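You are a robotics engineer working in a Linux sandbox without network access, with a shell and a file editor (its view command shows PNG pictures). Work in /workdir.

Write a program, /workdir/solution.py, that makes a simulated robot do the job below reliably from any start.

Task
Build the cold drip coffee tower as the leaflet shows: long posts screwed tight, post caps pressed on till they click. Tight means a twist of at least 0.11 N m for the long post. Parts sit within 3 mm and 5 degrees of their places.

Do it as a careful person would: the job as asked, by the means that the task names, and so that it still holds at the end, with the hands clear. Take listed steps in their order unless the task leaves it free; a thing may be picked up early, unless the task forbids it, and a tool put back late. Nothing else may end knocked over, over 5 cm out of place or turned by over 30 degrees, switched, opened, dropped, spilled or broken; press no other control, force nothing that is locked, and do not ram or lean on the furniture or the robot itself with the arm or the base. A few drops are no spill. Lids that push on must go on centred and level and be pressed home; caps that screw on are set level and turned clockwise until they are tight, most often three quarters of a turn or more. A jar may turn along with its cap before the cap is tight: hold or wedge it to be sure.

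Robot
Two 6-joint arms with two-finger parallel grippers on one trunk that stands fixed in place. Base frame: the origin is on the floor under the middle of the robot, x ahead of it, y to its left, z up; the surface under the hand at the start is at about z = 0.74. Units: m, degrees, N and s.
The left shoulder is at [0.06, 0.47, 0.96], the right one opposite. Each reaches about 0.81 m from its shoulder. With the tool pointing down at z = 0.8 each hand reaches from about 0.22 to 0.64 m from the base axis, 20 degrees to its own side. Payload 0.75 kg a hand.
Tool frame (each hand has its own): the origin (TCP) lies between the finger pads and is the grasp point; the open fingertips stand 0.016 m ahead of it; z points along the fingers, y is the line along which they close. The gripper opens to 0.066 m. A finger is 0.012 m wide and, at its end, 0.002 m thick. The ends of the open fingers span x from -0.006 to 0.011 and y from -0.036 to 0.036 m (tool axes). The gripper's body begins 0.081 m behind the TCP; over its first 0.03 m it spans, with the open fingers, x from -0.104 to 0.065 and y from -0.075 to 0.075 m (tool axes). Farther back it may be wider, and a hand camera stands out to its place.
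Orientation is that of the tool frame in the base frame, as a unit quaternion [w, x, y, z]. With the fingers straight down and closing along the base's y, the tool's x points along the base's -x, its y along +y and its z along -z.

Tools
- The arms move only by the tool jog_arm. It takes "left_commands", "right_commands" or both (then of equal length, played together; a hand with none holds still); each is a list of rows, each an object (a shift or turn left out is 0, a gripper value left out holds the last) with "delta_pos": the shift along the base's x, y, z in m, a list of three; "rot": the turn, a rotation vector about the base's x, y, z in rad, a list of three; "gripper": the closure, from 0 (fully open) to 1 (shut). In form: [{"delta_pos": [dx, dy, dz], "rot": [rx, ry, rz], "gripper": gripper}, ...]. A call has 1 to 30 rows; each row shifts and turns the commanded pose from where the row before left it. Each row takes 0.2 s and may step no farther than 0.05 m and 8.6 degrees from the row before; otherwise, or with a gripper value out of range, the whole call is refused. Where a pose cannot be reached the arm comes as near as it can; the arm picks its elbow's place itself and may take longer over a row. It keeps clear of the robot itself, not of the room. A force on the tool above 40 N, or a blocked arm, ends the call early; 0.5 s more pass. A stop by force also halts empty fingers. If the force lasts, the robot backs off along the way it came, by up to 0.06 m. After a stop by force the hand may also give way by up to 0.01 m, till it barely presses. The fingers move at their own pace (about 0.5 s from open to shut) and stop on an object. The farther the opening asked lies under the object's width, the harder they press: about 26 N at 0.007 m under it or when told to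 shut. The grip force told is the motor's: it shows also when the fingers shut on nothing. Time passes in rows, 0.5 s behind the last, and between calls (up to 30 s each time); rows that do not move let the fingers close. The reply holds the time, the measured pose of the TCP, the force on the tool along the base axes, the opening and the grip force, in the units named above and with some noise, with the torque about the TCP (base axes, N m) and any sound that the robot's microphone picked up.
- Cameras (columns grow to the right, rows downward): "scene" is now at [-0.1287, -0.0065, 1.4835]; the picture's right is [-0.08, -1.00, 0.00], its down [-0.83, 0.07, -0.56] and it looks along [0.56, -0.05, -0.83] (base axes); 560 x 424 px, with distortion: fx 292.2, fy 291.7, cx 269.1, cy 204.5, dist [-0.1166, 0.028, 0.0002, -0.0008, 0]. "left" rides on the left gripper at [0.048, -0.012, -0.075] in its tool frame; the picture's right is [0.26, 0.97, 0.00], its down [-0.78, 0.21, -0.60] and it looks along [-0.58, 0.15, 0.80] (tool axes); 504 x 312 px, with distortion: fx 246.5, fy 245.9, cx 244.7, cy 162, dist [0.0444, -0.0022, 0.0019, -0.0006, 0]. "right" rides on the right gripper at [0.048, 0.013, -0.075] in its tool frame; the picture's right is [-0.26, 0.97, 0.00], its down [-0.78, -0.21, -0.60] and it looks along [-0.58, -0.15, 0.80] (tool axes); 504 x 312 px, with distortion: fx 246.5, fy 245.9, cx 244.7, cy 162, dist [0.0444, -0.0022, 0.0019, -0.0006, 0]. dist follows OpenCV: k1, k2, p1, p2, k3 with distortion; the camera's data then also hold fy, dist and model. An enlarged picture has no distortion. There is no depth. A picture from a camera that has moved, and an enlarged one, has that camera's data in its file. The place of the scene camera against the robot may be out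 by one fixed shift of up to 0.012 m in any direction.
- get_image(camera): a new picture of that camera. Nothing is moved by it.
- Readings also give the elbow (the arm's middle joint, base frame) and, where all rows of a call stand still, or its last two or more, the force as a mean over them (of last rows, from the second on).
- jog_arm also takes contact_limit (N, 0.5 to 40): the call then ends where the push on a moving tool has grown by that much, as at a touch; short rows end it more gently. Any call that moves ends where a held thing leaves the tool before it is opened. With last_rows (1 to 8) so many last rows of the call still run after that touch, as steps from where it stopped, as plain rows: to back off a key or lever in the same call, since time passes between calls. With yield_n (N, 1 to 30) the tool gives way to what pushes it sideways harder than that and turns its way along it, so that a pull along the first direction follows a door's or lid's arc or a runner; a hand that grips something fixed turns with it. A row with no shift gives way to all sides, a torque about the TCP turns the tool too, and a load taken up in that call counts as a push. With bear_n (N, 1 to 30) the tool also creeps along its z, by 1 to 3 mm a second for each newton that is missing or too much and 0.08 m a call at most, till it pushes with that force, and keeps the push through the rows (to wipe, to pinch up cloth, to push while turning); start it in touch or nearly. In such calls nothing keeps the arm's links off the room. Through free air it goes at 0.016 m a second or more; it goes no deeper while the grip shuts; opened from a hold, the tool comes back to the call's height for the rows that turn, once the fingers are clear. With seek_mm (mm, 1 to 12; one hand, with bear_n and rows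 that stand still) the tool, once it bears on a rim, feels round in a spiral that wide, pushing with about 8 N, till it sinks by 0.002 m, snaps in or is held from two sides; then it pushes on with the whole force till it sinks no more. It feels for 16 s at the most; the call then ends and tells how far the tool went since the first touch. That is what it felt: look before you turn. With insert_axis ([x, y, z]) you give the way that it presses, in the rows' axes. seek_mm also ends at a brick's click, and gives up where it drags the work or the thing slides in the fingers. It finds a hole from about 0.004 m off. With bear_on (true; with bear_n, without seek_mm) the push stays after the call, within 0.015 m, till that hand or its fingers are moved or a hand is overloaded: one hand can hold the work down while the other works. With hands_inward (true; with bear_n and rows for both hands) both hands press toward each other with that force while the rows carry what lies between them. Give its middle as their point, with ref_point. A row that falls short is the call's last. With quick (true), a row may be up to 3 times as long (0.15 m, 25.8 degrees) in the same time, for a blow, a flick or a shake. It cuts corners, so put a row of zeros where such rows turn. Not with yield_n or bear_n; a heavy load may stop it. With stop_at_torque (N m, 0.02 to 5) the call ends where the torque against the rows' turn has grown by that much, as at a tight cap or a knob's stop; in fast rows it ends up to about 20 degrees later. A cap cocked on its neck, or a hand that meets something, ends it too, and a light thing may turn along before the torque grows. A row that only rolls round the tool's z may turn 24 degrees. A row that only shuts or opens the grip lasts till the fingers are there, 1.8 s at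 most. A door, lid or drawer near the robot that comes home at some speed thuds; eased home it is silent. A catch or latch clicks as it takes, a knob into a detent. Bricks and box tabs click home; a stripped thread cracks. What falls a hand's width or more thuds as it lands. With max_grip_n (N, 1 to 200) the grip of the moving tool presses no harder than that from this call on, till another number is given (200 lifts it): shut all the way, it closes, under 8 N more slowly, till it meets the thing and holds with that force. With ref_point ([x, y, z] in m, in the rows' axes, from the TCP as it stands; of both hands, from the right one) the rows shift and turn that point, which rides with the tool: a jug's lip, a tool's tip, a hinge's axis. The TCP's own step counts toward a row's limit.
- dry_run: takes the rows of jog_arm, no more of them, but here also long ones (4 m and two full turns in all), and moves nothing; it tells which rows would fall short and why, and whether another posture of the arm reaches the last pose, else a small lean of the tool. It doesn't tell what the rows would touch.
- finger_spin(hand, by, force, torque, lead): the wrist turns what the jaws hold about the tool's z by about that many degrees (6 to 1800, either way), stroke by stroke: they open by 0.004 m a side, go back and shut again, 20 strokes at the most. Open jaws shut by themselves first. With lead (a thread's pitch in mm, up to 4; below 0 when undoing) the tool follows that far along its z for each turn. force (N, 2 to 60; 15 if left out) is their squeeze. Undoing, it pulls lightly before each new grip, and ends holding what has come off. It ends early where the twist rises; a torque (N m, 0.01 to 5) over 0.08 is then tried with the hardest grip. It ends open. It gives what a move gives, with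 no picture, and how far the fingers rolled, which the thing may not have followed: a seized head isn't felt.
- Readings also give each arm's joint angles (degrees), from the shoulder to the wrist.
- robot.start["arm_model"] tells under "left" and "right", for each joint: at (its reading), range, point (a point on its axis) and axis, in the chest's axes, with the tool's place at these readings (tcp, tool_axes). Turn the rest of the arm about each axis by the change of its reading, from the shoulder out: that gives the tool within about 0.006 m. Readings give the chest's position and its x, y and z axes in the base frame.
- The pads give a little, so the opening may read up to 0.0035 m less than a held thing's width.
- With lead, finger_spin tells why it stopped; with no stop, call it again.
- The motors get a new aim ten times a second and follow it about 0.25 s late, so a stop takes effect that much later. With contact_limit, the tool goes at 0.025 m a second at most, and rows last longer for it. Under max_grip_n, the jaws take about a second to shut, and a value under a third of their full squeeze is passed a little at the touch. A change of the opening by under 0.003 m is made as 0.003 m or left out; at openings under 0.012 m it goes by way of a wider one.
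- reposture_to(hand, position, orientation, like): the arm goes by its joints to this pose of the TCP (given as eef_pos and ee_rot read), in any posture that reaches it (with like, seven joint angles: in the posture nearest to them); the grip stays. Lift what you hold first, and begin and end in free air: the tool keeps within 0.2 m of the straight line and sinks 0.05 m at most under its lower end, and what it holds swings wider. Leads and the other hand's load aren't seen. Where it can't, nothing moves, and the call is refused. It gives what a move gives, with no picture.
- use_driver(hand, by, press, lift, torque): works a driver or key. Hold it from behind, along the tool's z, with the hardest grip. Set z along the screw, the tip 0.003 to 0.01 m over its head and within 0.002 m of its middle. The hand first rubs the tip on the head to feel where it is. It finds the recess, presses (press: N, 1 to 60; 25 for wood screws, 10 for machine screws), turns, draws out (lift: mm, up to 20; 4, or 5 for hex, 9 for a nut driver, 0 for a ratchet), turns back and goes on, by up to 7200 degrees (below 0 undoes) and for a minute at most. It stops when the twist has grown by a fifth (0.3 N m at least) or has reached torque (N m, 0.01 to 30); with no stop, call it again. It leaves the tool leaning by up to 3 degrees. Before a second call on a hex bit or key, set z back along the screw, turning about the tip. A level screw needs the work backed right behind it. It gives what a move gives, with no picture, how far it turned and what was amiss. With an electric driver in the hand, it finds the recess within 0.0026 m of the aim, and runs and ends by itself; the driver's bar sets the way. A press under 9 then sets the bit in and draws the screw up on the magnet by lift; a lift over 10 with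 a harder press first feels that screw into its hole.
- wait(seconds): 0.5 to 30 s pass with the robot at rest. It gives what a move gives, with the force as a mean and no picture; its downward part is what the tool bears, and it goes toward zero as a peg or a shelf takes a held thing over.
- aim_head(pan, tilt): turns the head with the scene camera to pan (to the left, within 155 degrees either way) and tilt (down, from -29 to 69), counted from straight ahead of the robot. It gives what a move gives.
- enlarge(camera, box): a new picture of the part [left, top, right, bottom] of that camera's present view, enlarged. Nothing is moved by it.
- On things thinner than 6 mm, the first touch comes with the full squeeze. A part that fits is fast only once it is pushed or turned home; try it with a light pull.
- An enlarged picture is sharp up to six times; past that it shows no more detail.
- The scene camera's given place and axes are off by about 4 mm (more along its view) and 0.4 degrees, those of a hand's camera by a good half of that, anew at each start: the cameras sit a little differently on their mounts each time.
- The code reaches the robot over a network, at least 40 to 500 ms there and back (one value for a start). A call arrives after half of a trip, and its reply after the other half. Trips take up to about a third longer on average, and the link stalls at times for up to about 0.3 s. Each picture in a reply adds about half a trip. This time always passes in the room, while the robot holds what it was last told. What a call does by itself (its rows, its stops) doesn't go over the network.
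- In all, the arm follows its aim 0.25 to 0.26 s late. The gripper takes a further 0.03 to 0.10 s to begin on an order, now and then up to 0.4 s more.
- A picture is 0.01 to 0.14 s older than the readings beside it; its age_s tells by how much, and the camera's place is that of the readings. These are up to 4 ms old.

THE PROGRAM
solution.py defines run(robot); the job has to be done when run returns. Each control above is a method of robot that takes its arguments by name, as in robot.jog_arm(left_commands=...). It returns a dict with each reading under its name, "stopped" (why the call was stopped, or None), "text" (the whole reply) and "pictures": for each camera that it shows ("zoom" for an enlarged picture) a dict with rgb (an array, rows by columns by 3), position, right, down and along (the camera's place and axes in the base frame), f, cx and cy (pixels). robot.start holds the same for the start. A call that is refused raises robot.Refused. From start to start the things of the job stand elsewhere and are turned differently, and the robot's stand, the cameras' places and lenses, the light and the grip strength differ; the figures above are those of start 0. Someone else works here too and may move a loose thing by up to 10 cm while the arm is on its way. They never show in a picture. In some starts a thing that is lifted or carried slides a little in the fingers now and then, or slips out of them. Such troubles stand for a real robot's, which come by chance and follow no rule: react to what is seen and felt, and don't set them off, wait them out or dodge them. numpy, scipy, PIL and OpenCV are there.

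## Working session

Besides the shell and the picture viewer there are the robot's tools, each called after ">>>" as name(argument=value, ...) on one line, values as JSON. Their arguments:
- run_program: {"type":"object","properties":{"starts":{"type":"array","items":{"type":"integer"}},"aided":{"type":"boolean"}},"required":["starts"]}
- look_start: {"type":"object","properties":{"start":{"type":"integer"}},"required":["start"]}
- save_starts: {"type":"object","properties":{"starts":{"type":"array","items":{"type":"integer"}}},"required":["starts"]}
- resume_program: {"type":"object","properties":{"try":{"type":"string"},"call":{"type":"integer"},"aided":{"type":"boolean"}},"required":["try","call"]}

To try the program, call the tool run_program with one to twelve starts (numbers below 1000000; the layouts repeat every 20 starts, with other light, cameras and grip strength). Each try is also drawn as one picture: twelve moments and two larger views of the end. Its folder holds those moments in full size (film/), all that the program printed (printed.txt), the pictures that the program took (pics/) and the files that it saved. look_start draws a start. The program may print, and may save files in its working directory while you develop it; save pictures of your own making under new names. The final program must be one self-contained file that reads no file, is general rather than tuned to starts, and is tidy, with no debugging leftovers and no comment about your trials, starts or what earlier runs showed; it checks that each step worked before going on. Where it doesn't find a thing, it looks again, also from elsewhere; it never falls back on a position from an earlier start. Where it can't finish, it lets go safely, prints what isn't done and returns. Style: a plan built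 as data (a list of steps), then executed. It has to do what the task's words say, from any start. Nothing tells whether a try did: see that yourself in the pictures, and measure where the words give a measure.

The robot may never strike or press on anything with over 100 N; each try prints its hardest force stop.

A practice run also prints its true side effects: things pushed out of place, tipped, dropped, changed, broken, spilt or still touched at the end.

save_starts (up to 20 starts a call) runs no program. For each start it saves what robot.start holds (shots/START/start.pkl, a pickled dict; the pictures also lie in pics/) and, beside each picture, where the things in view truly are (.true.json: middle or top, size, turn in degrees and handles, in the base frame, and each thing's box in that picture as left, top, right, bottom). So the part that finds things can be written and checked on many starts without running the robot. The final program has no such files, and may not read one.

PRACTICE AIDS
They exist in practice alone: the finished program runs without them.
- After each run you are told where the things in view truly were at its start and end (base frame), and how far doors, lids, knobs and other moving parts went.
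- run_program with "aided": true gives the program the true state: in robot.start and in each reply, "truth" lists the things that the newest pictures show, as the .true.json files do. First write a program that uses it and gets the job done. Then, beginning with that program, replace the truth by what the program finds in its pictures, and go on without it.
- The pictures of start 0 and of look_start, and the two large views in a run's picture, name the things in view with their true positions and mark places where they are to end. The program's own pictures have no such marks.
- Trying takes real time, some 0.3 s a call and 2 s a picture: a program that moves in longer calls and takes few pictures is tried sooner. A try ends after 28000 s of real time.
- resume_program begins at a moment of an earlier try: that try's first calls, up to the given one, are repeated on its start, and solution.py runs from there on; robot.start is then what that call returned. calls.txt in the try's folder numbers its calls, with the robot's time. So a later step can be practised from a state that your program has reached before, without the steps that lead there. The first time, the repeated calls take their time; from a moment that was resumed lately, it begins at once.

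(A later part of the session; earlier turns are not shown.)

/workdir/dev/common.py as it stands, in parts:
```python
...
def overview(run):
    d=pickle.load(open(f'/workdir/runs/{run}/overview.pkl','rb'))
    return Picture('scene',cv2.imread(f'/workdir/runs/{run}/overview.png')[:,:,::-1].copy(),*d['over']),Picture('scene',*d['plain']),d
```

```bash
cd /workdir; cat src/f_planning.py src/g_motion.py
```

```text
# ---------------------------------------------------------------- grasps and paths

PAD_AHEAD = 4 * MM
LEAST_ROOM = 3 * MM
HEADINGS = np.arange(24) * 15 * DEG
LEANS = tuple(np.array([0, 10, 20, 30, 40, 50, -10, -20, -30, -40, -50]) * DEG)
LIFT = 0.035
RELAY_COST = 5.0


def ground_under(world, points):
    height = np.full(points.shape[:-1], TABLE_TOP)
    for mat in world.of_kind("mat"):
        local = apply(inverse(world.where(mat)), points)
        height[np.all(abs(local[..., :2]) < np.array(mat.shape.slab[:2]) * MM, axis=-1)] = MAT_TOP
    return height + world.where(world.table)[2, 3]


class Obstacles:
    """The things that stand in the room now, apart from the ignored ones."""

    def __init__(self, world, ignored=()):
        self.world = world
        self.things = [(part.shape, world.where(part)) for part in world.parts
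                       if part.kind != "mat" and part.carrier not in SIDES and part not in ignored]

    def room(self, points, far=0.04):
        """The distance of each point from the nearest thing, at most far."""
        flat = points.reshape(-1, 3)
        room = np.full(len(flat), far)
        for shape, where in self.things:
            offset = flat - apply(where, shape.middle)
            near = np.flatnonzero(np.einsum("ij,ij->i", offset, offset) < (shape.size + far) ** 2)
            if len(near):
                room[near] = np.minimum(room[near], shape.distance(apply(inverse(where), flat[near])))
        return room.reshape(points.shape[:-1])

    def room_for(self, tools, points, floor_slack=0.0):
        """For each tool pose, the least room around these points of the tool frame."""
        placed = points @ tools[:, :3, :3].transpose(0, 2, 1) + tools[:, None, :3, 3]
        lowest = placed[np.arange(len(tools)), placed[..., 2].argmin(axis=1)]
        floor = lowest[:, 2] - ground_under(self.world, lowest)
        return np.minimum(self.room(placed).min(axis=1), floor + floor_slack)


def opening_for(shape):
    return min(FULL_OPENING, (shape.grip[1] + min(18, 0.8 * shape.grip[1])) * MM)


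def grasp_pose(shape, lean):
    """The tool's pose in the frame of a part that it holds with this lean."""
    height = (shape.grip[0] + abs(np.sin(2 * lean))) * MM
    return pose(UP * height) @ about(1, np.pi - lean) @ pose(-UP * PAD_AHEAD)


def stand_off(shape):
    """How far the tool goes back along its z to be clear of the part."""
    return max(shape.height - shape.grip[0] + 30, 50) * MM


def turns_of(shape):
    """The turns about its own z that leave a part looking the same."""
    return np.array([about(2, a) for a in (HEADINGS[::12] if shape.slab else HEADINGS)])


def strain(side, tools):
    """What it costs the arm to hold these tool poses; infinite where it cannot."""
    q = joints_for(side, tools)
    degrees = q / DEG
    cost = ((np.maximum(55 - degrees[..., 2], 0) / 18) ** 2 + (np.maximum(35 - degrees[..., 4], 0) / 12) ** 2
            + (degrees[..., 3] / 70) ** 2 + (degrees[..., 5] / 130) ** 4)
    return np.where(within_limits(q), cost, np.inf)


def best_stance(obstacles, side, shape, where, lean, rise):
    """The cheapest tool pose for holding a part at this place with this lean: (cost, pose).

    The hand must be able to come in along its z, and to carry the part straight up by rise."""
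    tools = where @ turns_of(shape) @ grasp_pose(shape, lean)
    backed = [tools @ pose(-UP * stand_off(shape) * share) for share in (0.4, 1)]
    raised = shifted(tools, UP * rise)
    cost = (strain(side, tools) + strain(side, raised)) / 2 + np.where(strain(side, backed[1]) < np.inf, 0, np.inf)
    points = hand_points(opening_for(shape))
    best = np.inf, None
    for k in np.argsort(cost):
        if cost[k] >= best[0]:
            break
        room = obstacles.room_for(np.array([tools[k], backed[0][k], backed[1][k], raised[k]]), points, 18 * MM).min()
        total = cost[k] + (max(16 * MM - room, 0) / (6 * MM)) ** 2
        if room > LEAST_ROOM and total < best[0]:
            best = total, tools[k]
    return best


def raised(side, q, rise):
    """Joint angles with the tool higher by rise, drawn in towards the shoulder where its reach asks for that."""
    tool = shifted(forward(side, q)[0], UP * rise)
    wrist = tool[:3, 3] - tool[:3, 2] * HAND - SHOULDER[side]
    reach = np.sqrt(max(0.59 ** 2 - wrist[2] ** 2, 0.01))
    tool[:2, 3] -= wrist[:2] * max(1 - reach / norm(wrist[:2]), 0)
    return np.clip(joints_for(side, tool), JOINT_LOW, JOINT_HIGH)


def interpolate(side, corners, step, turn):
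    """Joint angles along straight lines through the corners, at most a step and a turn of the tool apart."""
    path = []
    for a, b in zip(corners, corners[1:]):
        tools = [forward(side, a + (b - a) * share)[0] for share in np.linspace(0, 1, 7)]
        size = max(max(norm(m[:3, 3] - n[:3, 3]) / step, norm(rotation_vector(m[:3, :3] @ n[:3, :3].T)) / turn)
                   for m, n in zip(tools, tools[1:]))
        count = max(int(np.ceil(6 * size)), 1)
        path += [a + (b - a) * (k + 1) / count for k in range(count)]
    return path


def plan_path(world, side, goal):
    """Corners, as joint angles, of a clear way from where the arm is to the goal angles."""
    obstacles, start = Obstacles(world), world.joints[side]
    points = hand_points(world.gap[side])
    held = world.held_by(side)
    if held:
        points = np.vstack([points, apply(held.local, held.shape.skin())])
    heights = [forward(side, q)[0][2, 3] for q in (start, goal)]
    ways = [[start, goal]]
    for extra in (0.0, 0.04, 0.09, 0.15, 0.22, 0.3):
        top = max(heights) + extra
        ways.append([start, raised(side, start, top - heights[0]), raised(side, goal, top - heights[1]), goal])
    best = np.inf, None
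    for corners in ways:
        path = interpolate(side, corners, 15 * MM, 6 * DEG)
        tools = np.array([world.correction(side, q)[0] @ forward(side, q)[0] for q in path])
        room = obstacles.room_for(tools, points, 5 * MM)
        forearms = np.array([np.linspace(*links(side, q)[1:], 8) for q in path[::2]])
        arm_room = obstacles.room(forearms, far=0.08).min() - 0.04
        cost = len(path) + ((np.maximum(30 * MM - room, 0) / (5 * MM)) ** 2).sum()
        if room.min() > min(LEAST_ROOM, room[0] - MM, room[-1] - MM) and arm_room > 0 and cost < best[0]:
            best = cost, corners
        if room.min() >= 30 * MM and arm_room > 0:
            break
    if best[1] is None:
        raise Setback(f"no clear way for the {side} arm")
    return best[1]


@dataclass
class Leg:
    """One carry: the hand, its pose in the part's frame as it takes it, and the part's pose as it is put down."""
    cost: float
    side: str
    grasp: np.ndarray
    end: np.ndarray
    relay: bool = False


def stances(obstacles, shape, where, grips, rise):
    """{(side, lean): (cost, tool pose)} for those of the grips that work at this place."""
    found = {grip: best_stance(obstacles, grip[0], shape, where, grip[1], rise) for grip in grips}
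    return {grip: stance for grip, stance in found.items() if stance[0] < np.inf}


def cheapest_leg(shape, start, takes, puts):
    legs = []
    for side, lean in takes.keys() & puts.keys():
        (take_cost, take), (put_cost, put) = takes[side, lean], puts[side, lean]
        cost = take_cost + put_cost + (lean / (40 * DEG)) ** 2 * (2 if shape.slab else 1)
        legs.append(Leg(cost, side, inverse(start) @ take, put @ inverse(take) @ start))
    return min(legs, key=lambda leg: leg.cost, default=None)


def free_spots(world, obstacles, shape):
    """Poses on the mat where the part can stand clear of everything else, nearest to both arms first."""
    mat = world.of_kind("mat")[0]
    half = np.array(mat.shape.slab[:2]) * MM - 6 * MM
    grid = np.stack(np.meshgrid(*[np.arange(-h, h, 0.02) for h in half], [mat.shape.height * MM]), -1).reshape(-1, 3)
    places = apply(world.where(mat), grid)
    turns = HEADINGS[:12:2] if shape.slab else [0]
    spots = np.array([pose(place, UP * turn) for place in places for turn in turns])
    points = shape.skin() @ spots[:, :3, :3].transpose(0, 2, 1) + spots[:, None, :3, 3]
    on_mat = np.all(abs(apply(inverse(world.where(mat)), points)[..., :2]) < half, axis=(1, 2))
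    spots, room = spots[on_mat], obstacles.room(points[on_mat]).min(axis=1)
    return spots[room > 12 * MM], room[room > 12 * MM]


def plan_leg(world, part, goal, rise, leans):
    """How to carry the part to its goal, or else to a spot on the mat from which it can be taken there."""
    shape, start, obstacles = part.shape, world.where(part), Obstacles(world, [part])
    grips = [(side, lean) for side in SIDES for lean in LEANS]
    takes = stances(obstacles, shape, start, grips, LIFT)
    puts = stances(obstacles, shape, goal, [grip for grip in grips if grip[1] in leans], rise)
    best = cheapest_leg(shape, start, takes, puts)
    if takes and puts and (best is None or best.cost > RELAY_COST):
        spots, room = free_spots(world, obstacles, shape)
        crowding = (np.maximum(30 * MM - room, 0) / (12 * MM)) ** 2
        bound = crowding + sum(np.min([strain(side, spots[:, None] @ turns_of(shape) @ grasp_pose(shape, lean)).min(axis=1)
                                       + (lean / (40 * DEG)) ** 2 for side, lean in group], axis=0) for group in (takes, puts))
        for k in np.argsort(bound)[:40]:
            if bound[k] + RELAY_COST >= (best.cost if best else np.inf):
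                break
            there = stances(obstacles, shape, spots[k], takes.keys() | puts.keys(), LIFT)
            first, second = cheapest_leg(shape, start, takes, there), cheapest_leg(shape, spots[k], there, puts)
            if first and second:
                first.cost, first.relay = first.cost + second.cost + crowding[k] + RELAY_COST, True
                best = first if best is None or first.cost < best.cost else best
    if best is None:
        raise Setback(f"no way to carry the {part.kind}")
    return best


# ---------------------------------------------------------------- driving the robot

STIFFNESS = np.array([130.0, 190.0, 190.0, 45.0, 90.0, 40.0])
STIR = 0.06 * DEG
WORK_AREA = (0.17, 0.76), (-0.56, 0.56)


def joint_lead(side, q, ways):
    """How far the joints' commands must lead them when they last moved these ways (-1 to 1)."""
    reach = norm((links(side, q)[2] - SHOULDER[side])[:2])
    friction = np.array([0.07, 1.4 * reach, 0.38, 0.16, 0.2, 0.04])
    return (ways * friction + [0, -1.2 * reach, 0.3, 0, -0.8, 0]) * DEG


def read_pose(reply, side):
    w, *axis = reply[side + "_ee_rot"]
    angle = 2 * np.arctan2(norm(axis), w)
    return pose(reply[side + "_eef_pos"], np.array(axis) / norm(axis) * angle)


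def read_joints(reply, side):
    angles = np.array(reply[side + "_joint angles"])[[0, 1, 3, 4, 5, 6]] * DEG
    return angles * ([-1, 1, 1, -1, 1, -1] if side == "left" else 1)


class Rig:
    """The robot and what it knows. aim is each arm's commanded pose, ways how each joint last moved."""

    def __init__(self, robot):
        self.robot, self.world = robot, World()
        self.lenses = robot.start["pictures"]
        self.note(robot.start)
        self.mount = {side: inverse(self.world.reading[side]) @ camera_pose(self.lenses[side]) for side in SIDES}
        self.ways = {side: np.zeros(6) for side in SIDES}
        self.aim = {}
        for side in SIDES:
            self.rest_aim(side)
        robot.aim_head(pan=0, tilt=54)
        self.scene_pose = self.take("scene").given

    def note(self, reply):
        for side in SIDES:
            self.world.note_arm(side, read_pose(reply, side), read_joints(reply, side), reply[side + "_finger_gap"])
        self.reply = reply
        return reply

    def send(self, side, aims, closure=None, **options):
        """Plays commanded poses, one a row. Gives why the robot stopped early, or None."""
        rows = []
        for aim in aims:
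            last = self.aim[side]
            shift, turn = aim[:3, 3] - last[:3, 3], rotation_vector(aim[:3, :3] @ last[:3, :3].T)
            count = int(max(norm(shift) / 0.049, norm(turn) / (8.5 * DEG))) + 1
            rows += [{"delta_pos": (shift / count).tolist(), "rot": (turn / count).tolist()} for _ in range(count)]
            self.aim[side] = aim
        if closure is not None:
            rows[0]["gripper"] = closure
        return self.jog(side, rows, **options)

    def jog(self, side, rows, **options):
        for first in range(0, len(rows), 30):
            reply = self.note(self.robot.jog_arm(**{side + "_commands": rows[first:first + 30]}, **options))
            if reply["stopped"]:
                self.rest_aim(side)
                return reply["stopped"]
        return None

    def rest_aim(self, side):
        """Takes the arm to be at rest and free, so that its command is its reading plus the friction lag."""
        self.aim[side] = self.command(side, joints_for(side, self.world.reading[side]))

    def command(self, side, q):
        return forward(side, q + joint_lead(side, q, self.ways[side]))[0]

    def follow(self, side, path, free=True):
        """Moves through joint angles, leading each joint by its friction so that it ends where it should."""
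        at = joints_for(side, self.world.reading[side])
        aims = []
        for q in path:
            moves = abs(q - at) > STIR
            self.ways[side] = np.where(moves, np.sign(q - at), self.ways[side])
            at = np.where(moves, q, at)
            aims.append(self.command(side, q))
        stopped = self.send(side, aims + aims[-1:])
        trace("follow", self, side, path)
        if free:
            self.rest_aim(side)
        if stopped:
            raise Setback(f"the {side} arm was stopped: {stopped}")

    def angles(self, side, tool):
        """The joint readings at which the tool truly has this pose."""
        q = joints_for(side, self.world.reading_for(side, tool))
        if q[2] < ELBOW_OFFSET + 3 * DEG or abs(q[5]) > 174.5 * DEG:
            raise Setback(f"a pose is out of reach of the {side} arm")
        return q

    def travel(self, side, tool):
        """Goes to a tool pose by a way that is clear of all known things."""
        path = interpolate(side, plan_path(self.world, side, self.angles(side, tool)), 0.04, 7.5 * DEG)
        last = path[-2] if len(path) > 1 else self.world.joints[side]
        self.follow(side, path[:-1] + [last + (path[-1] - last) * share for share in (0.55, 0.85, 1)])

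    def slide(self, side, tool, step=10 * MM, free=True):
        """Goes to a tool pose along a straight line."""
        start = self.world.where(side)
        away = to_twist(inverse(start) @ tool)
        count = int(max(norm(away[3:]) / step, norm(away[:3]) / (4 * DEG))) + 1
        self.follow(side, [self.angles(side, between(start, tool, (k + 1) / count)) for k in range(count)], free)

    def home_in(self, side, tool, point=np.zeros(3), sideways=0.5 * MM, upright=1.5 * MM, tries=4):
        """Corrects the tool's pose until a point of the tool frame is this near to where it should be."""
        for _ in range(tries):
            off = apply(self.world.where(side), point) - apply(tool, point)
            if norm(off[:2]) < sideways and abs(off[2]) < upright:
                return
            self.slide(side, tool)

    def push(self, side, force, point=np.zeros(3), rows=2):
        """Makes a point of the tool frame, which touches something, push on it with this force."""
        q = joints_for(side, self.world.reading[side])
        tool, twists = forward(side, q)
        bend = (twists[3:].T + np.cross(twists[:3].T, apply(tool, point))) @ force / STIFFNESS
        self.ways[side] = np.where(abs(bend) > STIR / 2, np.sign(bend), 0)
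        last, aim = self.aim[side], self.command(side, q + bend)
        return self.send(side, [between(last, aim, (k + 1) / rows) for k in range(rows)])

    def roll(self, side, angle, step, **options):
        """Turns the last joint alone, to this angle."""
        start = self.aim[side]
        turn = angle - joints_for(side, start)[5]
        count = int(abs(turn) / step) + 1
        row = {"rot": (start[:3, 2] * turn / count).tolist()}
        self.aim[side] = start @ about(2, turn)
        return self.jog(side, [row] * count, **options)

    def twist_felt(self, side):
        """The torque that opposes the roll of the tool, with the joint's friction in it."""
        return -self.world.reading[side][:3, 2] @ self.reply[side + "_torque"]

    def set_fingers(self, side, gap):
        if abs(self.world.gap[side] - gap) > 2.5 * MM:
            self.send(side, [self.aim[side]] * 2, closure=float(1 - gap / FULL_OPENING))
        return self.world.gap[side]

    def park(self, side):
        tool = tool_at(SHOULDER[side] + [0.25, 0, 0.15])
        if norm(self.world.where(side)[:3, 3] - tool[:3, 3]) > 0.04:
            self.travel(side, tool)

    def camera_now(self, camera):
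        if camera == "scene":
            return self.scene_pose @ from_twist(self.world.state[self.world.camera_error[camera]])
        return self.world.where(camera) @ self.mount[camera]

    def take(self, camera, middle=0, zoom=1):
        """An enlarged picture around a pixel of the camera's plain view."""
        size = np.array(PICTURE_SIZE[camera])
        corner = np.clip(middle - size / zoom / 2, 0, size - size / zoom)
        box = [int(round(v)) for v in np.r_[corner, corner + size / zoom]]
        data = self.robot.enlarge(camera=camera, box=box)["pictures"]["zoom"]
        return Picture(camera, data["rgb"], camera_pose(data), data["f"], (data["cx"], data["cy"]))

    def plain_pixels(self, camera, points):
        lens = self.lenses[camera]
        seen = apply(inverse(self.camera_now(camera)), points)
        rays = np.clip(seen[:, :2] / np.maximum(seen[:, 2:], 0.01), -1.2, 1.2)
        square = (rays ** 2).sum(axis=1, keepdims=True)
        k1, k2 = lens.get("dist", (0, 0))[:2]
        return lens["f"] * rays * (1 + k1 * square + k2 * square ** 2) + [lens["cx"], lens["cy"]]

    def overview(self):
        """One sharp picture of the whole work area, put together from enlarged pictures of the scene camera."""
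        focal, tile = 1400.0, np.array([520, 380])
        corners = np.array([[x, y, TABLE_TOP] for x in WORK_AREA[0] for y in WORK_AREA[1]])
        seen = apply(inverse(self.scene_pose), corners)
        rays = seen[:, :2] / seen[:, 2:]
        counts = np.round(np.ptp(rays, axis=0) * focal / tile + 0.3).astype(int)
        centre = counts * tile / 2 - focal * (rays.min(axis=0) + rays.max(axis=0)) / 2
        rgb = np.zeros((*(counts * tile)[::-1], 3), np.uint8)
        for corner in tile * np.array(list(np.ndindex(*counts))):
            ray = np.r_[(corner + tile / 2 - centre) / focal, 1]
            middle = self.plain_pixels("scene", apply(self.camera_now("scene"), ray[None]))[0]
            piece = self.take("scene", middle, focal / self.lenses["scene"]["f"])
            scale = focal / piece.focal
            onto = np.c_[np.eye(2) * scale, centre - corner - scale * piece.centre]
            rgb[corner[1]:corner[1] + tile[1], corner[0]:corner[0] + tile[0]] = cv2.warpAffine(
                piece.rgb, onto, tuple(tile.tolist()), flags=cv2.INTER_CUBIC, borderMode=cv2.BORDER_REPLICATE)
        return Picture("scene", rgb, self.scene_pose, focal, centre)

    def look(self, camera, subjects, border=14, slack=None):
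        """Takes a picture framed on these parts and learns from everything in it."""
        world = self.world
        size = np.array(PICTURE_SIZE[camera])
        points = np.vstack([apply(world.where(part), part.shape.skin()) for part in subjects])
        pixels = np.clip(self.plain_pixels(camera, points), 0, size)
        low, high = pixels.min(axis=0), pixels.max(axis=0)
        zoom = np.clip((size / (high - low + 2 * border)).min(), *((4.5, 6) if camera == "scene" else (1, 2.5)))
        picture = self.take(camera, (low + high) / 2, zoom)
        order = sorted(world.parts, key=lambda part: (part.carrier in SIDES, -part.shape.size))
        fits = observe(world, picture, [part for part in order if part.kind not in ("mat", "leaflet", "peg")], slack or {})
        trace("look", self, picture, subjects)
        return {part: fit.good for part, fit in fits.items()}
```

```bash
cd /workdir; cat src/h_skills.py src/j_plan.py
```

```text
# ---------------------------------------------------------------- skills

UPRIGHT_REACH = 0.58
TIGHT = 0.125
NUDGED = spread((0.1, 0.1, 3), (5, 5, 0.1))
SHIFTED = spread((1.5, 1.5, 4), (6, 6, 1.5))


def in_part_frame(part, cov):
    """A covariance about a hand's grip point, in the tool's axes, as one of the held part's own twist."""
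    carry = adjoint(inverse(part.local) @ pose(UP * PAD_AHEAD))
    return carry @ cov @ carry.T


def slipped(part):
    return in_part_frame(part, spread((1, 6, 1), (4, 0.3, 6)))


def looking_at(rig, side, point, lean, roll, distance):
    """A tool pose from which the hand's camera sees the point above the fingertips."""
    heading = np.arctan2(*(point - SHOULDER[side])[1::-1])
    tool = tool_at(np.zeros(3), heading, lean) @ about(2, roll)
    return shifted(tool, point - apply(tool @ rig.mount[side], np.array([0, -0.38, 0.92]) * distance))


def calibrate(rig, side):
    """Looks at the parts from several sides, which shows the errors of the arm and of its camera."""
    world = rig.world
    obstacles, base = Obstacles(world), world.of_kind("base")[0]
    large = [part for part in world.parts if part.kind in ("base", "shelf", "carafe", "filter cup", "water cup", "long post")]
    large.sort(key=lambda part: norm(world.where(part)[:3, 3] - world.where(base)[:3, 3]))
    for lean, roll in ((10, 0), (30, 0), (15, 70), (30, 160), (15, -70), (-10, 0)):
        for part in large:
            tool = looking_at(rig, side, apply(world.where(part), part.shape.middle), lean * DEG, roll * DEG, 0.25)
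            if strain(side, tool) < 6 and obstacles.room_for(tool[None], hand_points(FULL_OPENING))[0] > 0.025:
                rig.travel(side, tool)
                rig.look(side, [part], border=45)
                break


def close_on(rig, side, part):
    """Shuts the fingers and checks that they hold the part."""
    if not -5 < rig.set_fingers(side, 0) / MM - part.shape.grip[1] < 2:
        raise Setback(f"the fingers did not close on the {part.kind}")


def reach_for(rig, side, part, grasp):
    """Brings the open fingers round the part, checking on the way that it is still there."""
    world = rig.world
    planned = world.where(part)

    def tool(back):
        return world.where(part) @ grasp @ pose(-UP * back)

    def check():
        if not rig.look(side, [part], 40, {part: SHIFTED}).get(part) or norm((world.where(part) - planned)[:3, 3]) > 0.012:
            raise Setback(f"the {part.kind} is not where it was")

    back = stand_off(part.shape)
    rig.park(OTHER[side])
    rig.travel(side, tool(back))
    rig.set_fingers(side, opening_for(part.shape))
    check()
    rig.slide(side, tool(back - 10 * MM))
    rig.slide(side, tool(4 * MM))
    check()
    rig.slide(side, tool(0), step=2 * MM)


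def pick_up(rig, side, part, grasp):
    world = rig.world
    reach_for(rig, side, part, grasp)
    rig.home_in(side, world.where(part) @ grasp, sideways=0.8 * MM, tries=2)
    close_on(rig, side, part)
    world.hand_over(part, side)
    world.loosen(part, in_part_frame(part, spread((0.7, 0.3, 1), (0.3, 1, 0.3))))
    rig.look(side, [part], 40)
    hand = world.where(side)
    rig.slide(side, shifted(hand, UP * 14 * MM), step=3 * MM)
    rig.slide(side, shifted(hand, UP * LIFT))
    check_hold(rig, side, part)


def check_hold(rig, side, part, others=()):
    """Makes sure that the part is still in the hand, and finds how it sits there."""
    if rig.world.gap[side] < (part.shape.grip[1] - 6) * MM:
        raise Setback(f"the {part.kind} has slipped out")
    slack = {part: slipped(part), **{other: NUDGED for other in others if other.kind == "base"}}
    seen = [rig.look(camera, [part, *others], 20, slack).get(part) for camera in (side, "scene")]
    if not any(seen):
        raise Setback(f"the {part.kind} does not show in the hand")


def wiggle(rig, side, tool, radius):
    """Feels around a tool pose in a spiral, with the wrist alone."""
    q = rig.angles(side, tool)
    here, twists = forward(side, q)
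    point = apply(here, rig.world.held_by(side).local[:3, 3])
    moves = (twists[3:] + np.cross(twists[:3].T, point).T)[:2, [0, 4]]
    path = []
    for k in range(1, 25):
        offset = radius * min(0.25 + k / 20, 1) * np.array([np.cos(k * np.pi / 4), np.sin(k * np.pi / 4)])
        path.append(q.copy())
        path[-1][[0, 4]] += np.linalg.lstsq(moves, offset, rcond=0.2)[0]
    rig.follow(side, path + [q], free=False)


def lower_into(rig, side, part, seat, depth, around):
    """Lowers the held part into its seat. seat() is its pose there, depth how far it goes in."""
    world = rig.world

    def tool(height):
        return shifted(seat(), UP * height) @ inverse(part.local)

    def height():
        return (world.where(part) - seat())[2, 3]

    rig.travel(side, tool(depth + 20 * MM))
    check_hold(rig, side, part, around)
    rig.slide(side, tool(depth + 9 * MM), step=4 * MM)
    for attempt in range(3):
        check_hold(rig, side, part, around)
        for above in (6, 3):
            rig.slide(side, tool(depth + above * MM), step=2 * MM)
        rig.home_in(side, tool(depth + 2.5 * MM), part.local[:3, 3], upright=2.5 * MM, tries=3)
        trace("aligned", to_twist(inverse(seat()) @ world.where(part)) / U)
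        for stage in [depth - sunk for sunk in (8 * MM, 20 * MM, 40 * MM) if sunk < depth] + [-5 * MM]:
            rig.slide(side, tool(stage), step=2 * MM, free=False)
            trace("stage", round(stage / MM), to_twist(inverse(seat()) @ world.where(part)) / U)
            if height() > (min(stage + 8 * MM, depth - 3 * MM) if stage > 0 else 1.8 * MM):
                wiggle(rig, side, tool(stage), 2.5 * MM)
                trace("wiggled", to_twist(inverse(seat()) @ world.where(part)) / U)
            if height() > (depth - 3 * MM if stage > 0 else 2.5 * MM):
                break
        else:
            return
        rig.slide(side, tool(depth + 9 * MM), step=3 * MM)
    raise Setback(f"the {part.kind} does not go into its place")


def relax(rig, side):
    """Takes the push off the arm, so that it stays where it is when the fingers open."""
    rig.ways[side][:] = 0
    rig.send(side, [rig.command(side, joints_for(side, rig.world.reading[side]))])


def let_go(rig, side, part, carrier):
    world = rig.world
    relax(rig, side)
    world.hand_over(part, carrier)
    rig.set_fingers(side, opening_for(part.shape))
    rig.rest_aim(side)
    world.loosen(part, spread(1, 1))


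def back_off(rig, side, part):
    rig.slide(side, rig.world.where(side) @ pose(-UP * stand_off(part.shape)))



def nearest_arm(point):
    return min(SIDES, key=lambda side: norm(point - SHOULDER[side]))


def draw_within_reach(rig, side, post, base):
    """Draws the base along by the held post, until a hand that points straight down can reach that post."""
    world = rig.world
    place = world.where(post)[:3, 3]
    away = (place - SHOULDER[nearest_arm(place)]) * [1, 1, 0]
    if norm(away) > UPRIGHT_REACH + 6 * MM:
        shift = away * (UPRIGHT_REACH / norm(away) - 1)
        rig.slide(side, shifted(world.where(side), shift), step=2 * MM, free=False)
        world.loosen(base, spread((0.1, 0.1, 8), (15, 15, 0.1)))
        world.tie(post, base, post.local if post.carrier is base else inverse(world.where(base)) @ pose(-shift) @ world.where(post), spread((9, 9, 900), (1, 1, 9)))
        check_hold(rig, side, post, [base])


def screw_tight(rig, post, base):
    """Turns the post with the wrist, stroke by stroke, until its thread holds more than the torque asked for."""
    world = rig.world
    side = nearest_arm(world.where(post)[:3, 3])
    found = stances(Obstacles(world, [post]), post.shape, world.where(post), [(side, lean) for lean in LEANS[:4]], 0)
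    if not found:
        raise Setback("the post cannot be reached for screwing")
    _, tool = min(found.values(), key=lambda stance: stance[0])
    grasp = inverse(world.where(post)) @ tool
    reach_for(rig, side, post, grasp)

    def upright():
        on_axis = pose(apply(world.where(post), UP * 0.062)) @ about(1, np.pi)
        return on_axis @ about(2, rotation_vector(inverse(on_axis) @ world.where(side))[2])

    def mean_twist(step):
        felt = []
        for _ in range(5):
            rig.roll(side, joints_for(side, rig.aim[side])[5] + step, 8 * DEG)
            felt.append(rig.twist_felt(side))
        trace("felt", np.round(felt, 2))
        return np.mean(felt[1:])

    rig.slide(side, upright())
    first_roll, friction = world.joints[side][5], None
    for stroke in range(8):
        rig.roll(side, -166 * DEG, 23 * DEG)
        friction = mean_twist(1.2 * DEG) if friction is None else friction
        world.loosen(post, spread((0.3, 0.3, 0), (0.2, 0.2, 0.7)))
        if not rig.look(side, [post, base], 20, {base: NUDGED, post: SHIFTED}).get(post):
            raise Setback("the post is out of sight")
        trace("stroke", to_twist(inverse(upright()) @ world.where(side)) / U, to_twist(post.local)[3:] / MM, truth_of(rig, post), truth_of(rig, base))
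        rig.home_in(side, upright(), sideways=0.6 * MM, upright=3 * MM, tries=3)
        close_on(rig, side, post)
        rig.push(side, -UP * 3)
        stopped = rig.roll(side, 135 * DEG, 11 * DEG, stop_at_torque=0.1)
        trace("rolled", world.joints[side][5] / DEG, rig.twist_felt(side), rig.reply[side + "_wrist_force"])
        tight = False
        if stopped:
            rig.push(side, -UP * 3)
            tight = mean_twist(6 * DEG) - friction > TIGHT
        relax(rig, side)
        rig.set_fingers(side, opening_for(post.shape))
        rig.look("scene", [post, base], 20, {base: NUDGED, post: SHIFTED})
        if tight:
            trace("tight", to_twist(post.local)[3:] / MM, truth_of(rig, post), truth_of(rig, base))
            rig.roll(side, first_roll, 23 * DEG)
            rig.slide(side, world.where(post) @ grasp)
            back_off(rig, side, post)
            return
    raise Setback("the post does not get tight")


def press_home(rig, cap, base):
    """Presses on the cap with shut fingers, harder and harder, until it clicks."""
    world = rig.world
    obstacles, points = Obstacles(world, [cap]), hand_points(0)

    def tool(heading, lean, height):
        tip = np.array([-5 * MM * np.sign(lean), 0, 16 * MM])
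        return tool_at(apply(world.where(cap), UP * (cap.shape.height * MM + height)), heading, lean) @ pose(-tip), tip

    options = []
    for side in SIDES:
        for heading in HEADINGS:
            for lean in LEANS[:6]:
                tools = np.array([tool(heading, lean, height)[0] for height in (0, 0.03)])
                cost = strain(side, tools).mean() + (lean / (30 * DEG)) ** 2
                if cost < np.inf and obstacles.room_for(tools, points).min() > 8 * MM:
                    options.append((cost, side, heading, lean))
    if not options:
        raise Setback("the cap cannot be reached for pressing")
    _, side, heading, lean = min(options)
    tip = tool(heading, lean, 0)[1]
    rig.park(OTHER[side])
    rig.travel(side, tool(heading, lean, 0.03)[0])
    rig.look(side, [cap], 40, {cap: SHIFTED})
    rig.set_fingers(side, 0)
    for height in (0.012, 0.004):
        rig.slide(side, tool(heading, lean, height)[0], step=3 * MM)
    rig.home_in(side, tool(heading, lean, 0.003)[0], tip, sideways=0.8 * MM, upright=2.5 * MM, tries=3)
    rig.slide(side, tool(heading, lean, -0.004)[0], step=2 * MM, free=False)
    for force in (4, 8, 12, 16, 20, 24, 28, 32):
        rig.push(side, -UP * force, tip)
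        trace("press", force, (apply(world.where(side), tip) - apply(world.where(cap), UP * 0.019)) / MM, rig.reply[side + "_wrist_force"], truth_of(rig, cap))
        if "click" in rig.reply["text"]:
            break
    rig.push(side, np.zeros(3), tip, rows=4)
    rig.slide(side, shifted(world.where(side), UP * 0.03), step=5 * MM)
    rig.set_fingers(side, opening_for(cap.shape))
    world.loosen(cap, spread(1, (0.5, 0.5, 4)))
    rig.look(side, [cap], 40)


# ---------------------------------------------------------------- the job

@dataclass(frozen=True)
class Step:
    """Puts a part of this kind on the named parts of the tower, where it then goes by its own name.

    In millimetres from the foot of what carries it: x is its place along the base, entry the height of
    its foot as it begins to go in, and rest the height at which it comes to rest. finish then makes it fast.
    """
    name: str
    kind: str
    onto: tuple
    entry: float
    rest: float
    x: float = 0
    finish: object = None


PLAN = [
    Step("first long post", "long post", ("base",), 34, 24.5, POST_X, screw_tight),
    Step("second long post", "long post", ("base",), 34, 24.5, -POST_X, screw_tight),
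    Step("carafe", "carafe", ("base",), 20, 15),
    Step("lower shelf", "shelf", ("first long post", "second long post"), 117, 90),
    Step("filter cup", "filter cup", ("lower shelf",), 12, -8),
    Step("stem filter", "stem filter", ("filter cup",), 56, 4.5),
    Step("first short post", "short post", ("first long post",), 117, 102),
    Step("second short post", "short post", ("second long post",), 117, 102),
    Step("upper shelf", "shelf", ("first short post", "second short post"), 92, 70),
    Step("first cap", "cap", ("first short post",), 92, 85, finish=press_home),
    Step("second cap", "cap", ("second short post",), 92, 85, finish=press_home),
    Step("water cup", "water cup", ("upper shelf",), 12, -8),
    Step("lid", "lid", ("water cup",), 72, 63),
]


def seat_of(world, tower, step):
    """The pose in which the step's part comes to rest."""
    mouths = [apply(world.where(tower[name]), np.array([step.x, 0, step.entry]) * MM) for name in step.onto]
    along = mouths[0] - mouths[-1] if len(mouths) > 1 else world.where(tower["base"])[:3, 0]
    return pose(np.mean(mouths, axis=0) - UP * (step.entry - step.rest) * MM, UP * np.arctan2(along[1], along[0]))


def carry_out(rig, tower, step):
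    world = rig.world
    depth, supports = (step.entry - step.rest) * MM, [tower[name] for name in step.onto]
    for _ in range(4):
        goal = seat_of(world, tower, step)
        loose = [part for part in world.of_kind(step.kind) if part not in tower.values()]
        legs = [(plan_leg(world, part, goal, depth + 20 * MM, LEANS), part) for part in loose]
        leg, part = min(legs, key=lambda option: option[0].cost)
        trace("LEG", step.name, leg.side, "cost %.1f" % leg.cost, "relay" * leg.relay, "lean %.0f" % (180 - tilt(leg.grasp) / DEG))
        pick_up(rig, leg.side, part, leg.grasp)
        trace("picked", to_twist(inverse(part.local) @ inverse(leg.grasp)) / U, world.gap[leg.side], truth_of(rig, part))
        if leg.relay:
            lower_into(rig, leg.side, part, lambda: leg.end, 0, [])
            let_go(rig, leg.side, part, world.table)
            back_off(rig, leg.side, part)
            continue
        turn = inverse(goal) @ leg.end
        lower_into(rig, leg.side, part, lambda: seat_of(world, tower, step) @ turn, depth, supports)
        if step.finish is screw_tight:
            draw_within_reach(rig, leg.side, part, tower["base"])
        let_go(rig, leg.side, part, supports[0])
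        back_off(rig, leg.side, part)
        world.loosen(part, spread(1, (0.5, 0.5, 2)))
        for camera in (leg.side, "scene"):
            rig.look(camera, [part, *supports], 20, {part: SHIFTED, tower["base"]: NUDGED})
        trace("PLACED", step.name, to_twist(inverse(seat_of(world, tower, step) @ turn) @ world.where(part)) / U, truth_of(rig, part))
        tower[step.name] = part
        if step.finish:
            step.finish(rig, part, tower["base"])
        return
```

```bash
cd /workdir; cat dev/devtools.py dev/common.py dev/x3.py dev/mk.sh dev/ov.py dev/t3.py dev/t2.py; ls shots/0 shots/0/pics; cat shots/0/pics/*scene.true.json | head -c 5000
```

```text
# ======== dev only
import pickle, time, threading, os, sys, traceback
np.set_printoptions(precision=2,suppress=True,linewidth=220)
KIND={'drip tower base':'base','small carafe':'carafe','tower shelf':'shelf','wooden lid':'lid','post cap':'cap','grey drying mat':'mat','coffee tower leaflet':'leaflet'}
U=np.repeat([DEG,MM],3)
_L=[]; _REC=[]; _N=[0]; VERBOSE=globals().get('VERBOSE',1)
os.makedirs('ov',exist_ok=True)
_LOG=open('log.txt','w',buffering=1)
def log(*a): print('[%d %.0f]'%(len(_CALLS),_T[0]),*a,file=_LOG)
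_CALLS=[]; _T=[0]
def trace(what,*a):
    if what=='fit': _L.append(a[1:])
    elif what=='look':
        rig,pic,subj=a; w=rig.world
        im=pic.rgb.copy()
        for part,fit,bl,mv in _L:
            for x,y in visible_outline(pic,part.shape,fit.where,bl).pixels: cv2.circle(im,(int(x*16),int(y*16)),10,(0,255,0) if fit.good else (255,0,0),-1,cv2.LINE_AA,4)
        cv2.imwrite('ov/%03d.jpg'%len(_CALLS),im[:,:,::-1],[cv2.IMWRITE_JPEG_QUALITY,88])
        log('look',pic.camera,int(pic.focal),' '.join('%s%s%s:%.2f/%d/%.1f'%('MOVED ' if mv else '' if f.good else '!','*' if p in subj else '',p.kind.replace(' ','')[:6],f.support,f.count,f.surprise) for p,f,bl,mv in _L))
        _REC.append(dict(call=len(_CALLS),camera=pic.camera,given=pic.given,focal=pic.focal,centre=pic.centre,joints=dict(w.joints),reading=dict(w.reading),gap=dict(w.gap),cam=w.camera(pic)[0],
            parts=[(p.kind,w.where(p),p.carrier if p.carrier in SIDES else None) for p in w.parts],fits=[(w.parts.index(p) if p in w.parts else -1,f.where,f.support,f.count,f.good) for p,f,bl,mv in _L]))
        _L.clear()
    elif what=='follow':
        rig,side,path=a; r=rig.world.reading[side]; q=joints_for(side,r); want=forward(side,path[-1])[0]
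        log('  move',side,len(path),'q',np.round(q/DEG).astype(int),'dq',(q-path[-1])/DEG,'dp',np.round((r-want)[:3,3]/MM,1),'w',''.join('-0+'[int(v)+1] for v in rig.ways[side]),'F',np.round(rig.reply[side+'_wrist_force']).astype(int),rig.reply['stopped'] or '')
    else: log(what,*a)
class Spy:
    def __init__(s,r): s._r=r; s.start=r.start; s.Refused=r.Refused; s.truth=r.start.get('truth')
    def __getattr__(s,n):
        f=getattr(s._r,n)
        def g(**k):
            r=f(**k); _T[0]=r.get('time_s',_T[0])
            if r.get('truth'): s.truth=r['truth']
            _CALLS.append((n,k,{a:b for a,b in r.items() if a!='pictures'}))
            if n not in('jog_arm','enlarge','get_image') or r.get('stopped') or 'sound' in r['text'] or len(k)>1 and n=='jog_arm': log('CALL',n,{a:b for a,b in k.items() if 'commands' not in a},' | '.join(l for l in r['text'].split('\n') if not l.startswith(('left_','right_','chest','head pan','time_s','truth'))))
            return r
        return g
def true_pose(t):
    return pose(np.array(t['centre'])-[0,0,t['size'][2]/2],[0,0,t['yaw']*DEG])
def seed_from_truth(rig):
    w=rig.world; rig.robot.enlarge(camera='scene',box=[0,0,560,424])
    for t in rig.robot.truth:
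        k=KIND.get(t['name'],t['name']); m=true_pose(t)
        if k=='mat': m[2,3]=TABLE_TOP; w.add(k,m,spread(.1,1))
        elif k=='leaflet': w.add(k,pose([t['centre'][0]-.05,t['centre'][1],.873])@about(2,t['yaw']*DEG)@about(0,70*DEG),spread(.1,1))
        elif k=='shelf': w.add(k,m,spread((6,6,2),(2,2,3)))
        elif k in SHAPES: m[2,3]=MAT_TOP; w.add(k,m,spread((.1,.1,2),(2,2,.2)))
    for p in w.of_kind('long post')+w.of_kind('short post'): w.add('peg',p.local.copy(),spread(0,0))
    log('seeded',len(w.parts))
def truth_of(rig,part):
    c=apply(rig.world.where(part),part.shape.middle)
    ts=[t for t in (rig.robot.truth or []) if KIND.get(t['name'],t['name'])==part.kind]
    if not ts: return None
    t=min(ts,key=lambda t:norm(c-t['centre'])); return '%s true %s tilt %s yaw %s est-true %s tilt %.1f'%(part.kind,t['centre'],t['tilt'],t['yaw'],np.round((c-t['centre'])/MM,1),tilt(rig.world.where(part))/DEG)
def calib(w):
    for h in SIDES: log(h,w.state[w.arm_error[h]]/DEG,'cam',w.state[w.camera_error[h]]/U,'+-',np.sqrt(np.diag(w.cov))[w.camera_error[h]]/U)
    log('scene',w.state[w.camera_error['scene']]/U,'table',to_twist(w.table.local)/U)
_run=run
def run(robot):
    def dump(): pickle.dump(dict(calls=_CALLS,rec=_REC),open('rec.pkl','wb'))
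    def bark():
        print('WATCHDOG',flush=True)
        for f in sys._current_frames().values(): traceback.print_stack(f,file=sys.stdout)
        sys.stdout.flush(); dump(); os._exit(3)
    cv2.setNumThreads(1)
    t=threading.Timer(int(globals().get('DOG',2400)),bark); t.daemon=True; t.start(); t0=time.time()
    try: _run(Spy(robot))
    except Exception: traceback.print_exc(file=_LOG); print(traceback.format_exc()[-600:])
    finally: t.cancel(); dump(); log('end real %.0f cpu %.0f'%(time.time()-t0,time.process_time()))
import sys,pickle,time,glob,json; sys.path.insert(0,'/workdir/dev')
from sheet import sheet
for _f in sorted(glob.glob('/workdir/src/[a-y]_*.py')): exec(compile(open(_f).read(),_f,'exec'))
from scipy.spatial.transform import Rotation as Ro
np.set_printoptions(precision=2,suppress=True,linewidth=220)
KIND={'drip tower base':'base','small carafe':'carafe','tower shelf':'shelf','wooden lid':'lid','post cap':'cap','grey drying mat':'mat','coffee tower leaflet':'leaflet'}
def rpose(r,h):
    w,x,y,z=r[h+'_ee_rot']; m=pose(r[h+'_eef_pos']); m[:3,:3]=Ro.from_quat([x,y,z,w]).as_matrix(); return m
def rj(r,h): return np.radians(np.array(r[h+'_joint angles'])[[0,1,3,4,5,6]])*([-1,1,1,-1,1,-1] if h=='left' else 1)
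L=[]
def trace(what,*a):
    if what=="fit": L.append(a[1:])
def draw(pic,L):
    im=pic.rgb.copy(); im[pic.covered>0]//=2
    for part,fit,ok in L:
        for x,y in visible_outline(pic,part.shape,fit.where)[0]: cv2.circle(im,(int(x*16),int(y*16)),12,(0,255,0) if ok else (255,0,0),-1,cv2.LINE_AA,4)
    return im
U=np.repeat([DEG,MM],3)
def load(run):
    d=pickle.load(open(f'/workdir/runs/{run}/rec.pkl','rb'))
    files=sorted(glob.glob(f'/workdir/runs/{run}/pics/*_zoom.png'),key=lambda f:int(f.split('/')[-1].split('_')[0]))
    d['raw']=dict(zip([k+1 for k,c in enumerate(d['calls']) if c[0]=='enlarge'],files))
    return d
def picture_of(d,r): return Picture(r['camera'],cv2.imread(d['raw'][r['call']])[:,:,::-1].copy(),r['given'],r['focal'],r['centre'])
def world_from(r):
    w=World()
    for h in SIDES: w.note_arm(h,r['reading'][h],r['joints'][h],r['gap'][h])
    for k,W,c in r['parts']:
        p=w.add(k,W,spread(.1,.1))
        if c: w.hand_over(p,c)
    return w
def overview(run):
    d=pickle.load(open(f'/workdir/runs/{run}/overview.pkl','rb'))
    return Picture('scene',cv2.imread(f'/workdir/runs/{run}/overview.png')[:,:,::-1].copy(),*d['over']),Picture('scene',*d['plain']),d
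DOG=3000
def run(robot):
    rig=Rig(robot); w=rig.world
    for side in SIDES: rig.park(side)
    seed_from_truth(rig)
    pic=rig.overview(); cv2.imwrite('overview.png',pic.rgb[:,:,::-1]); pl=rig.take('scene')
    pickle.dump(dict(over=(pic.given,pic.focal,pic.centre),plain=(pl.rgb,pl.given,pl.focal,pl.centre),truth=robot.truth,reply={k:v for k,v in rig.reply.items() if k!='pictures'}),open('overview.pkl','wb'))
    fits=observe(w,pic,sorted([p for p in w.parts if p.kind not in('mat','leaflet','peg')],key=lambda p:-p.shape.size),{}); trace('look',rig,pic,[])
    for side in SIDES: calibrate(rig,side); rig.park(side)
    calib(w)
    tower={'base':w.of_kind('base')[0]}
    for step in PLAN: carry_out(rig,tower,step)
    for side in SIDES: rig.park(side)
    rig.look('scene',list(tower.values()))
#!/bin/sh
# usage: mk.sh experiment.py
cd /workdir; cat src/[a-y]_*.py "$@" dev/devtools.py > solution.py; python3 -m py_compile solution.py
import sys,cv2,pickle; sys.path.insert(0,'/workdir/dev')
from sheet import sheet
import glob
run=sys.argv[1]; I=[];T=[]
calls=pickle.load(open(f'/workdir/runs/{run}/rec.pkl','rb'))['calls']
files=sorted(glob.glob(f'/workdir/runs/{run}/pics/*_zoom.png'),key=lambda f:int(f.split('/')[-1].split('_')[0]))
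raw=dict(zip([k+1 for k,c in enumerate(calls) if c[0]=='enlarge'],files))
for a in sys.argv[2:]:
    f=raw[int(a[1:])] if a[0]=='r' else f'/workdir/runs/{run}/ov/{int(a):03d}.jpg'
    I.append(cv2.imread(f)[:,:,::-1]); T.append(a)
sheet(I,3 if len(I)!=4 else 2,'/workdir/pics/a.png',T)
exec(open('/workdir/dev/common.py').read())
runs=['011_start%d'%k for k in (0,1,3,4,5,7)]+['012_start6','012_start8']
out={};I=[]
for run in runs:
    pic,plain,o=overview(run); r=load(run)['rec'][0]
    def col(kind,W):
        px=pic.pixels(apply(W,SHAPES[kind].skin())); m=np.zeros(pic.rgb.shape[:2],np.uint8); cv2.fillConvexPoly(m,cv2.convexHull(px.astype(np.int32)),1); return np.median(pic.rgb[m>0],axis=0)
    b=[W for k,W,c in r['parts'] if k=='base'][0]
    mats=[W for k,W,c in r['parts'] if k=='mat'] or [pose([.376,-.185,.74],[0,0,-89*DEG])]
    ref=col('mat',inverse(r['cam'])@mats[0]); print(run,ref,[ (t['size'],t['centre'],t['yaw'],t['tilt']) for t in o['truth'] if 'leaf' in t['name']])
    for i,W,sup,c,good in r['fits']:
        k=r['parts'][i][0]; l=np.log((col(k,W)+5)/(ref+5)); out.setdefault(k,[]).append([l.mean(),l[0]-l[1],l[2]-l[1],sup])
    I.append(plain.rgb)
for k,v in out.items(): v=np.array(v); print('%-12s'%k,len(v),'mean',v.mean(0),'min',v.min(0),'max',v.max(0))
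sheet(I[:6],3,'/workdir/pics/a.png',runs[:6])
exec(open('/workdir/dev/common.py').read())
V=[]
for run in ['012_start0','012_start8','012_start6','011_start1','011_start5']:
    d=load(run)
    for r in d['rec']:
        for i,W,sup,c,good in r['fits']:
            if good and r['parts'][i][0]=='base' and r['call'] in d['raw'] and c>120 and 16<r['call']<100 and all(x[2] is None for x in r['parts']):
                V.append((picture_of(d,r),W))
V=V[:40]; print(len(V))
def mk(L=105,Wd=58,c=6,t=20,r=29,sr=4,st=33,px=70):
    return Shape(34, rings=[(0, r, t)] + [(x, sr, z) for x in (px, -px) for z in (t, st)],walls=[(x, sr, t, st) for x in (px, -px)],
                  tubes=[(x, 0, sr, t, 34) for x in (px, -px)], slab=(L, Wd, c, t), holes=[(0, r, t-5)])
def score(S):
    out=[]
    for pic,W in V:
        f=refine(pic,S,W,np.linalg.inv(spread(1,3)),[],np.zeros(6),4)
        o=visible_outline(pic,S,f.where); off,cl=pic.edges_near(o.pixels,o.normals,3); out.append(np.mean(np.minimum(abs(off),1.5)[cl>.5]**2))
    return round(float(np.mean(out))**.5,4)
base=dict(L=105,Wd=58,c=6,t=20,r=29,sr=4,st=33,px=70)
for k,vals in dict(t=[19,20,21,22,23],L=[104.5,105,105.5],Wd=[57.5,58,58.5],c=[4,6,8],r=[28.5,29,29.5,30],sr=[3.5,4,4.5],st=[32,33,34,35]).items():
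    sc=[score(mk(**{**base,k:v})) for v in vals]; base[k]=vals[int(np.argmin(sc))]; print(k,dict(zip(vals,sc)))
shots/0:
pics
start.pkl

shots/0/pics:
000_left.json
000_left.png
000_left.true.json
000_right.json
000_right.png
000_right.true.json
000_scene.json
000_scene.png
000_scene.true.json
{"time_s": 0.0, "things": [{"name": "drip tower base", "centre": [0.418, -0.008, 0.765], "size": [0.21, 0.116, 0.034], "yaw": -91.0, "tilt": 0, "foot_top_z": [0.748, 0.782], "box": [222, 170, 293, 207]}, {"name": "small carafe", "centre": [0.274, 0.172, 0.781], "size": [0.056, 0.056, 0.066], "yaw": -13.0, "tilt": 0, "foot_top_z": [0.748, 0.814], "box": [181, 215, 207, 244]}, {"name": "short post", "centre": [0.465, -0.179, 0.794], "size": [0.02, 0.02, 0.092], "yaw": -91.0, "tilt": 0, "foot_top_z": [0.748, 0.84], "box": [306, 155, 315, 173]}, {"name": "tower shelf", "centre": [0.406, 0.37, 0.753], "size": [0.176, 0.056, 0.012], "yaw": 125.0, "tilt": 5, "foot_top_z": [0.74, 0.767], "box": [106, 180, 163, 224]}, {"name": "short post", "centre": [0.464, -0.239, 0.794], "size": [0.02, 0.02, 0.092], "yaw": -91.0, "tilt": 0, "foot_top_z": [0.748, 0.84], "box": [324, 154, 334, 177]}, {"name": "tower shelf", "centre": [0.332, -0.369, 0.754], "size": [0.176, 0.056, 0.012], "yaw": -39.0, "tilt": 0, "foot_top_z": [0.748, 0.76], "box": [358, 181, 397, 231]}, {"name": "filter cup", "centre": [0.372, 0.233, 0.776], "size": [0.052, 0.052, 0.056], "yaw": -91.0, "tilt": 0, "foot_top_z": [0.748, 0.804], "box": [164, 190, 185, 214]}, {"name": "stem filter", "centre": [0.255, 0.281, 0.779], "size": [0.032, 0.032, 0.062], "yaw": 75.0, "tilt": 0, "foot_top_z": [0.748, 0.81], "box": [148, 232, 163, 249]}, {"name": "water cup", "centre": [0.39, -0.161, 0.784], "size": [0.052, 0.052, 0.072], "yaw": -20.0, "tilt":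 0, "foot_top_z": [0.748, 0.82], "box": [300, 173, 319, 200]}, {"name": "wooden lid", "centre": [0.329, -0.251, 0.762], "size": [0.054, 0.054, 0.028], "yaw": -91.0, "tilt": 0, "foot_top_z": [0.748, 0.776], "box": [332, 200, 350, 216]}, {"name": "long post", "centre": [0.471, 0.161, 0.806], "size": [0.02, 0.02, 0.117], "yaw": -91.0, "tilt": 0, "foot_top_z": [0.748, 0.865], "box": [194, 155, 207, 184]}, {"name": "post cap", "centre": [0.506, -0.016, 0.757], "size": [0.02, 0.02, 0.019], "yaw": 38.0, "tilt": 0, "foot_top_z": [0.748, 0.767], "box": [255, 164, 261, 172]}, {"name": "long post", "centre": [0.472, 0.221, 0.806], "size": [0.02, 0.02, 0.117], "yaw": -91.0, "tilt": 0, "foot_top_z": [0.748, 0.865], "box": [173, 157, 188, 185]}, {"name": "post cap", "centre": [0.289, 0.1, 0.757], "size": [0.02, 0.02, 0.019], "yaw": -165.0, "tilt": 0, "foot_top_z": [0.748, 0.767], "box": [218, 224, 225, 233]}, {"name": "grey drying mat", "centre": [0.373, -0.007, 0.749], "size": [0.74, 0.276, 0.019], "yaw": -91.0, "tilt": 0, "foot_top_z": [0.74, 0.759], "box": [128, 164, 388, 252]}, {"name": "coffee tower leaflet", "centre": [0.634, 0.022, 0.873], "size": [0.42, 0.193, 0.265], "yaw": -90.0, "tilt": 0, "foot_top_z": [0.74, 1.005], "box": [166, 66, 310, 168]}]}
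```

```bash
cd /workdir; cat dev/sheet.py dev/sub.py; python3 - <<'E'
import cv2
a=cv2.imread('runs/011_start3/overview.png'); print(a.shape)
cv2.imwrite('pics/a.png',cv2.resize(a,None,fx=.8,fy=.8,interpolation=cv2.INTER_AREA))
E
ls runs/012_start0 | head -20; tail -5 runs/012_start0/log.txt; tail -5 runs/012_start8/log.txt
```

```text
import cv2,numpy as np
def sheet(I,cols,path,tags=None):
    H=max(i.shape[0] for i in I); W=max(i.shape[1] for i in I)
    J=[cv2.copyMakeBorder(np.ascontiguousarray(i[:,:,::-1]),0,H-i.shape[0],0,W-i.shape[1],0) for i in I]
    if tags is not None:
        for j,t in zip(J,tags): cv2.putText(j,str(t),(3,14),0,.45,(0,255,255),1,cv2.LINE_AA)
    while len(J)%cols: J.append(np.zeros_like(J[0]))
    cv2.imwrite(path,np.vstack([np.hstack(J[i:i+cols]) for i in range(0,len(J),cols)]))
def sub(p,*pairs):
    p='/workdir/'+p; s=open(p).read()
    for a,b in pairs:
        assert a in s,(p,a); s=s.replace(a,b)
    open(p,'w').write(s)
(760, 2080, 3)
calls.txt
film
film.png
log.txt
ov
overview.pkl
overview.png
pics
printed.txt
rec.pkl
solution.py
             ~~~~~~~~^^^^^^^^^^^^^^^^^^^^^^^^^^^^^^^^^^^^^^^^^^^
  File "solution.py", line 958, in plan_leg
    raise Setback(f"no way to carry the {part.kind}")
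<run_path>.Setback: no way to carry the cap
[456 826] end real 1572 cpu 26
                             ~~~~~~~~~^^^^^^^^^^^^^^^^^^^^^^^^^^^^^^^^^^^^^^^^^^^
  File "solution.py", line 894, in plan_path
    raise Setback(f"no clear way for the {side} arm")
<run_path>.Setback: no clear way for the right arm
[475 649] end real 1242 cpu 28
```

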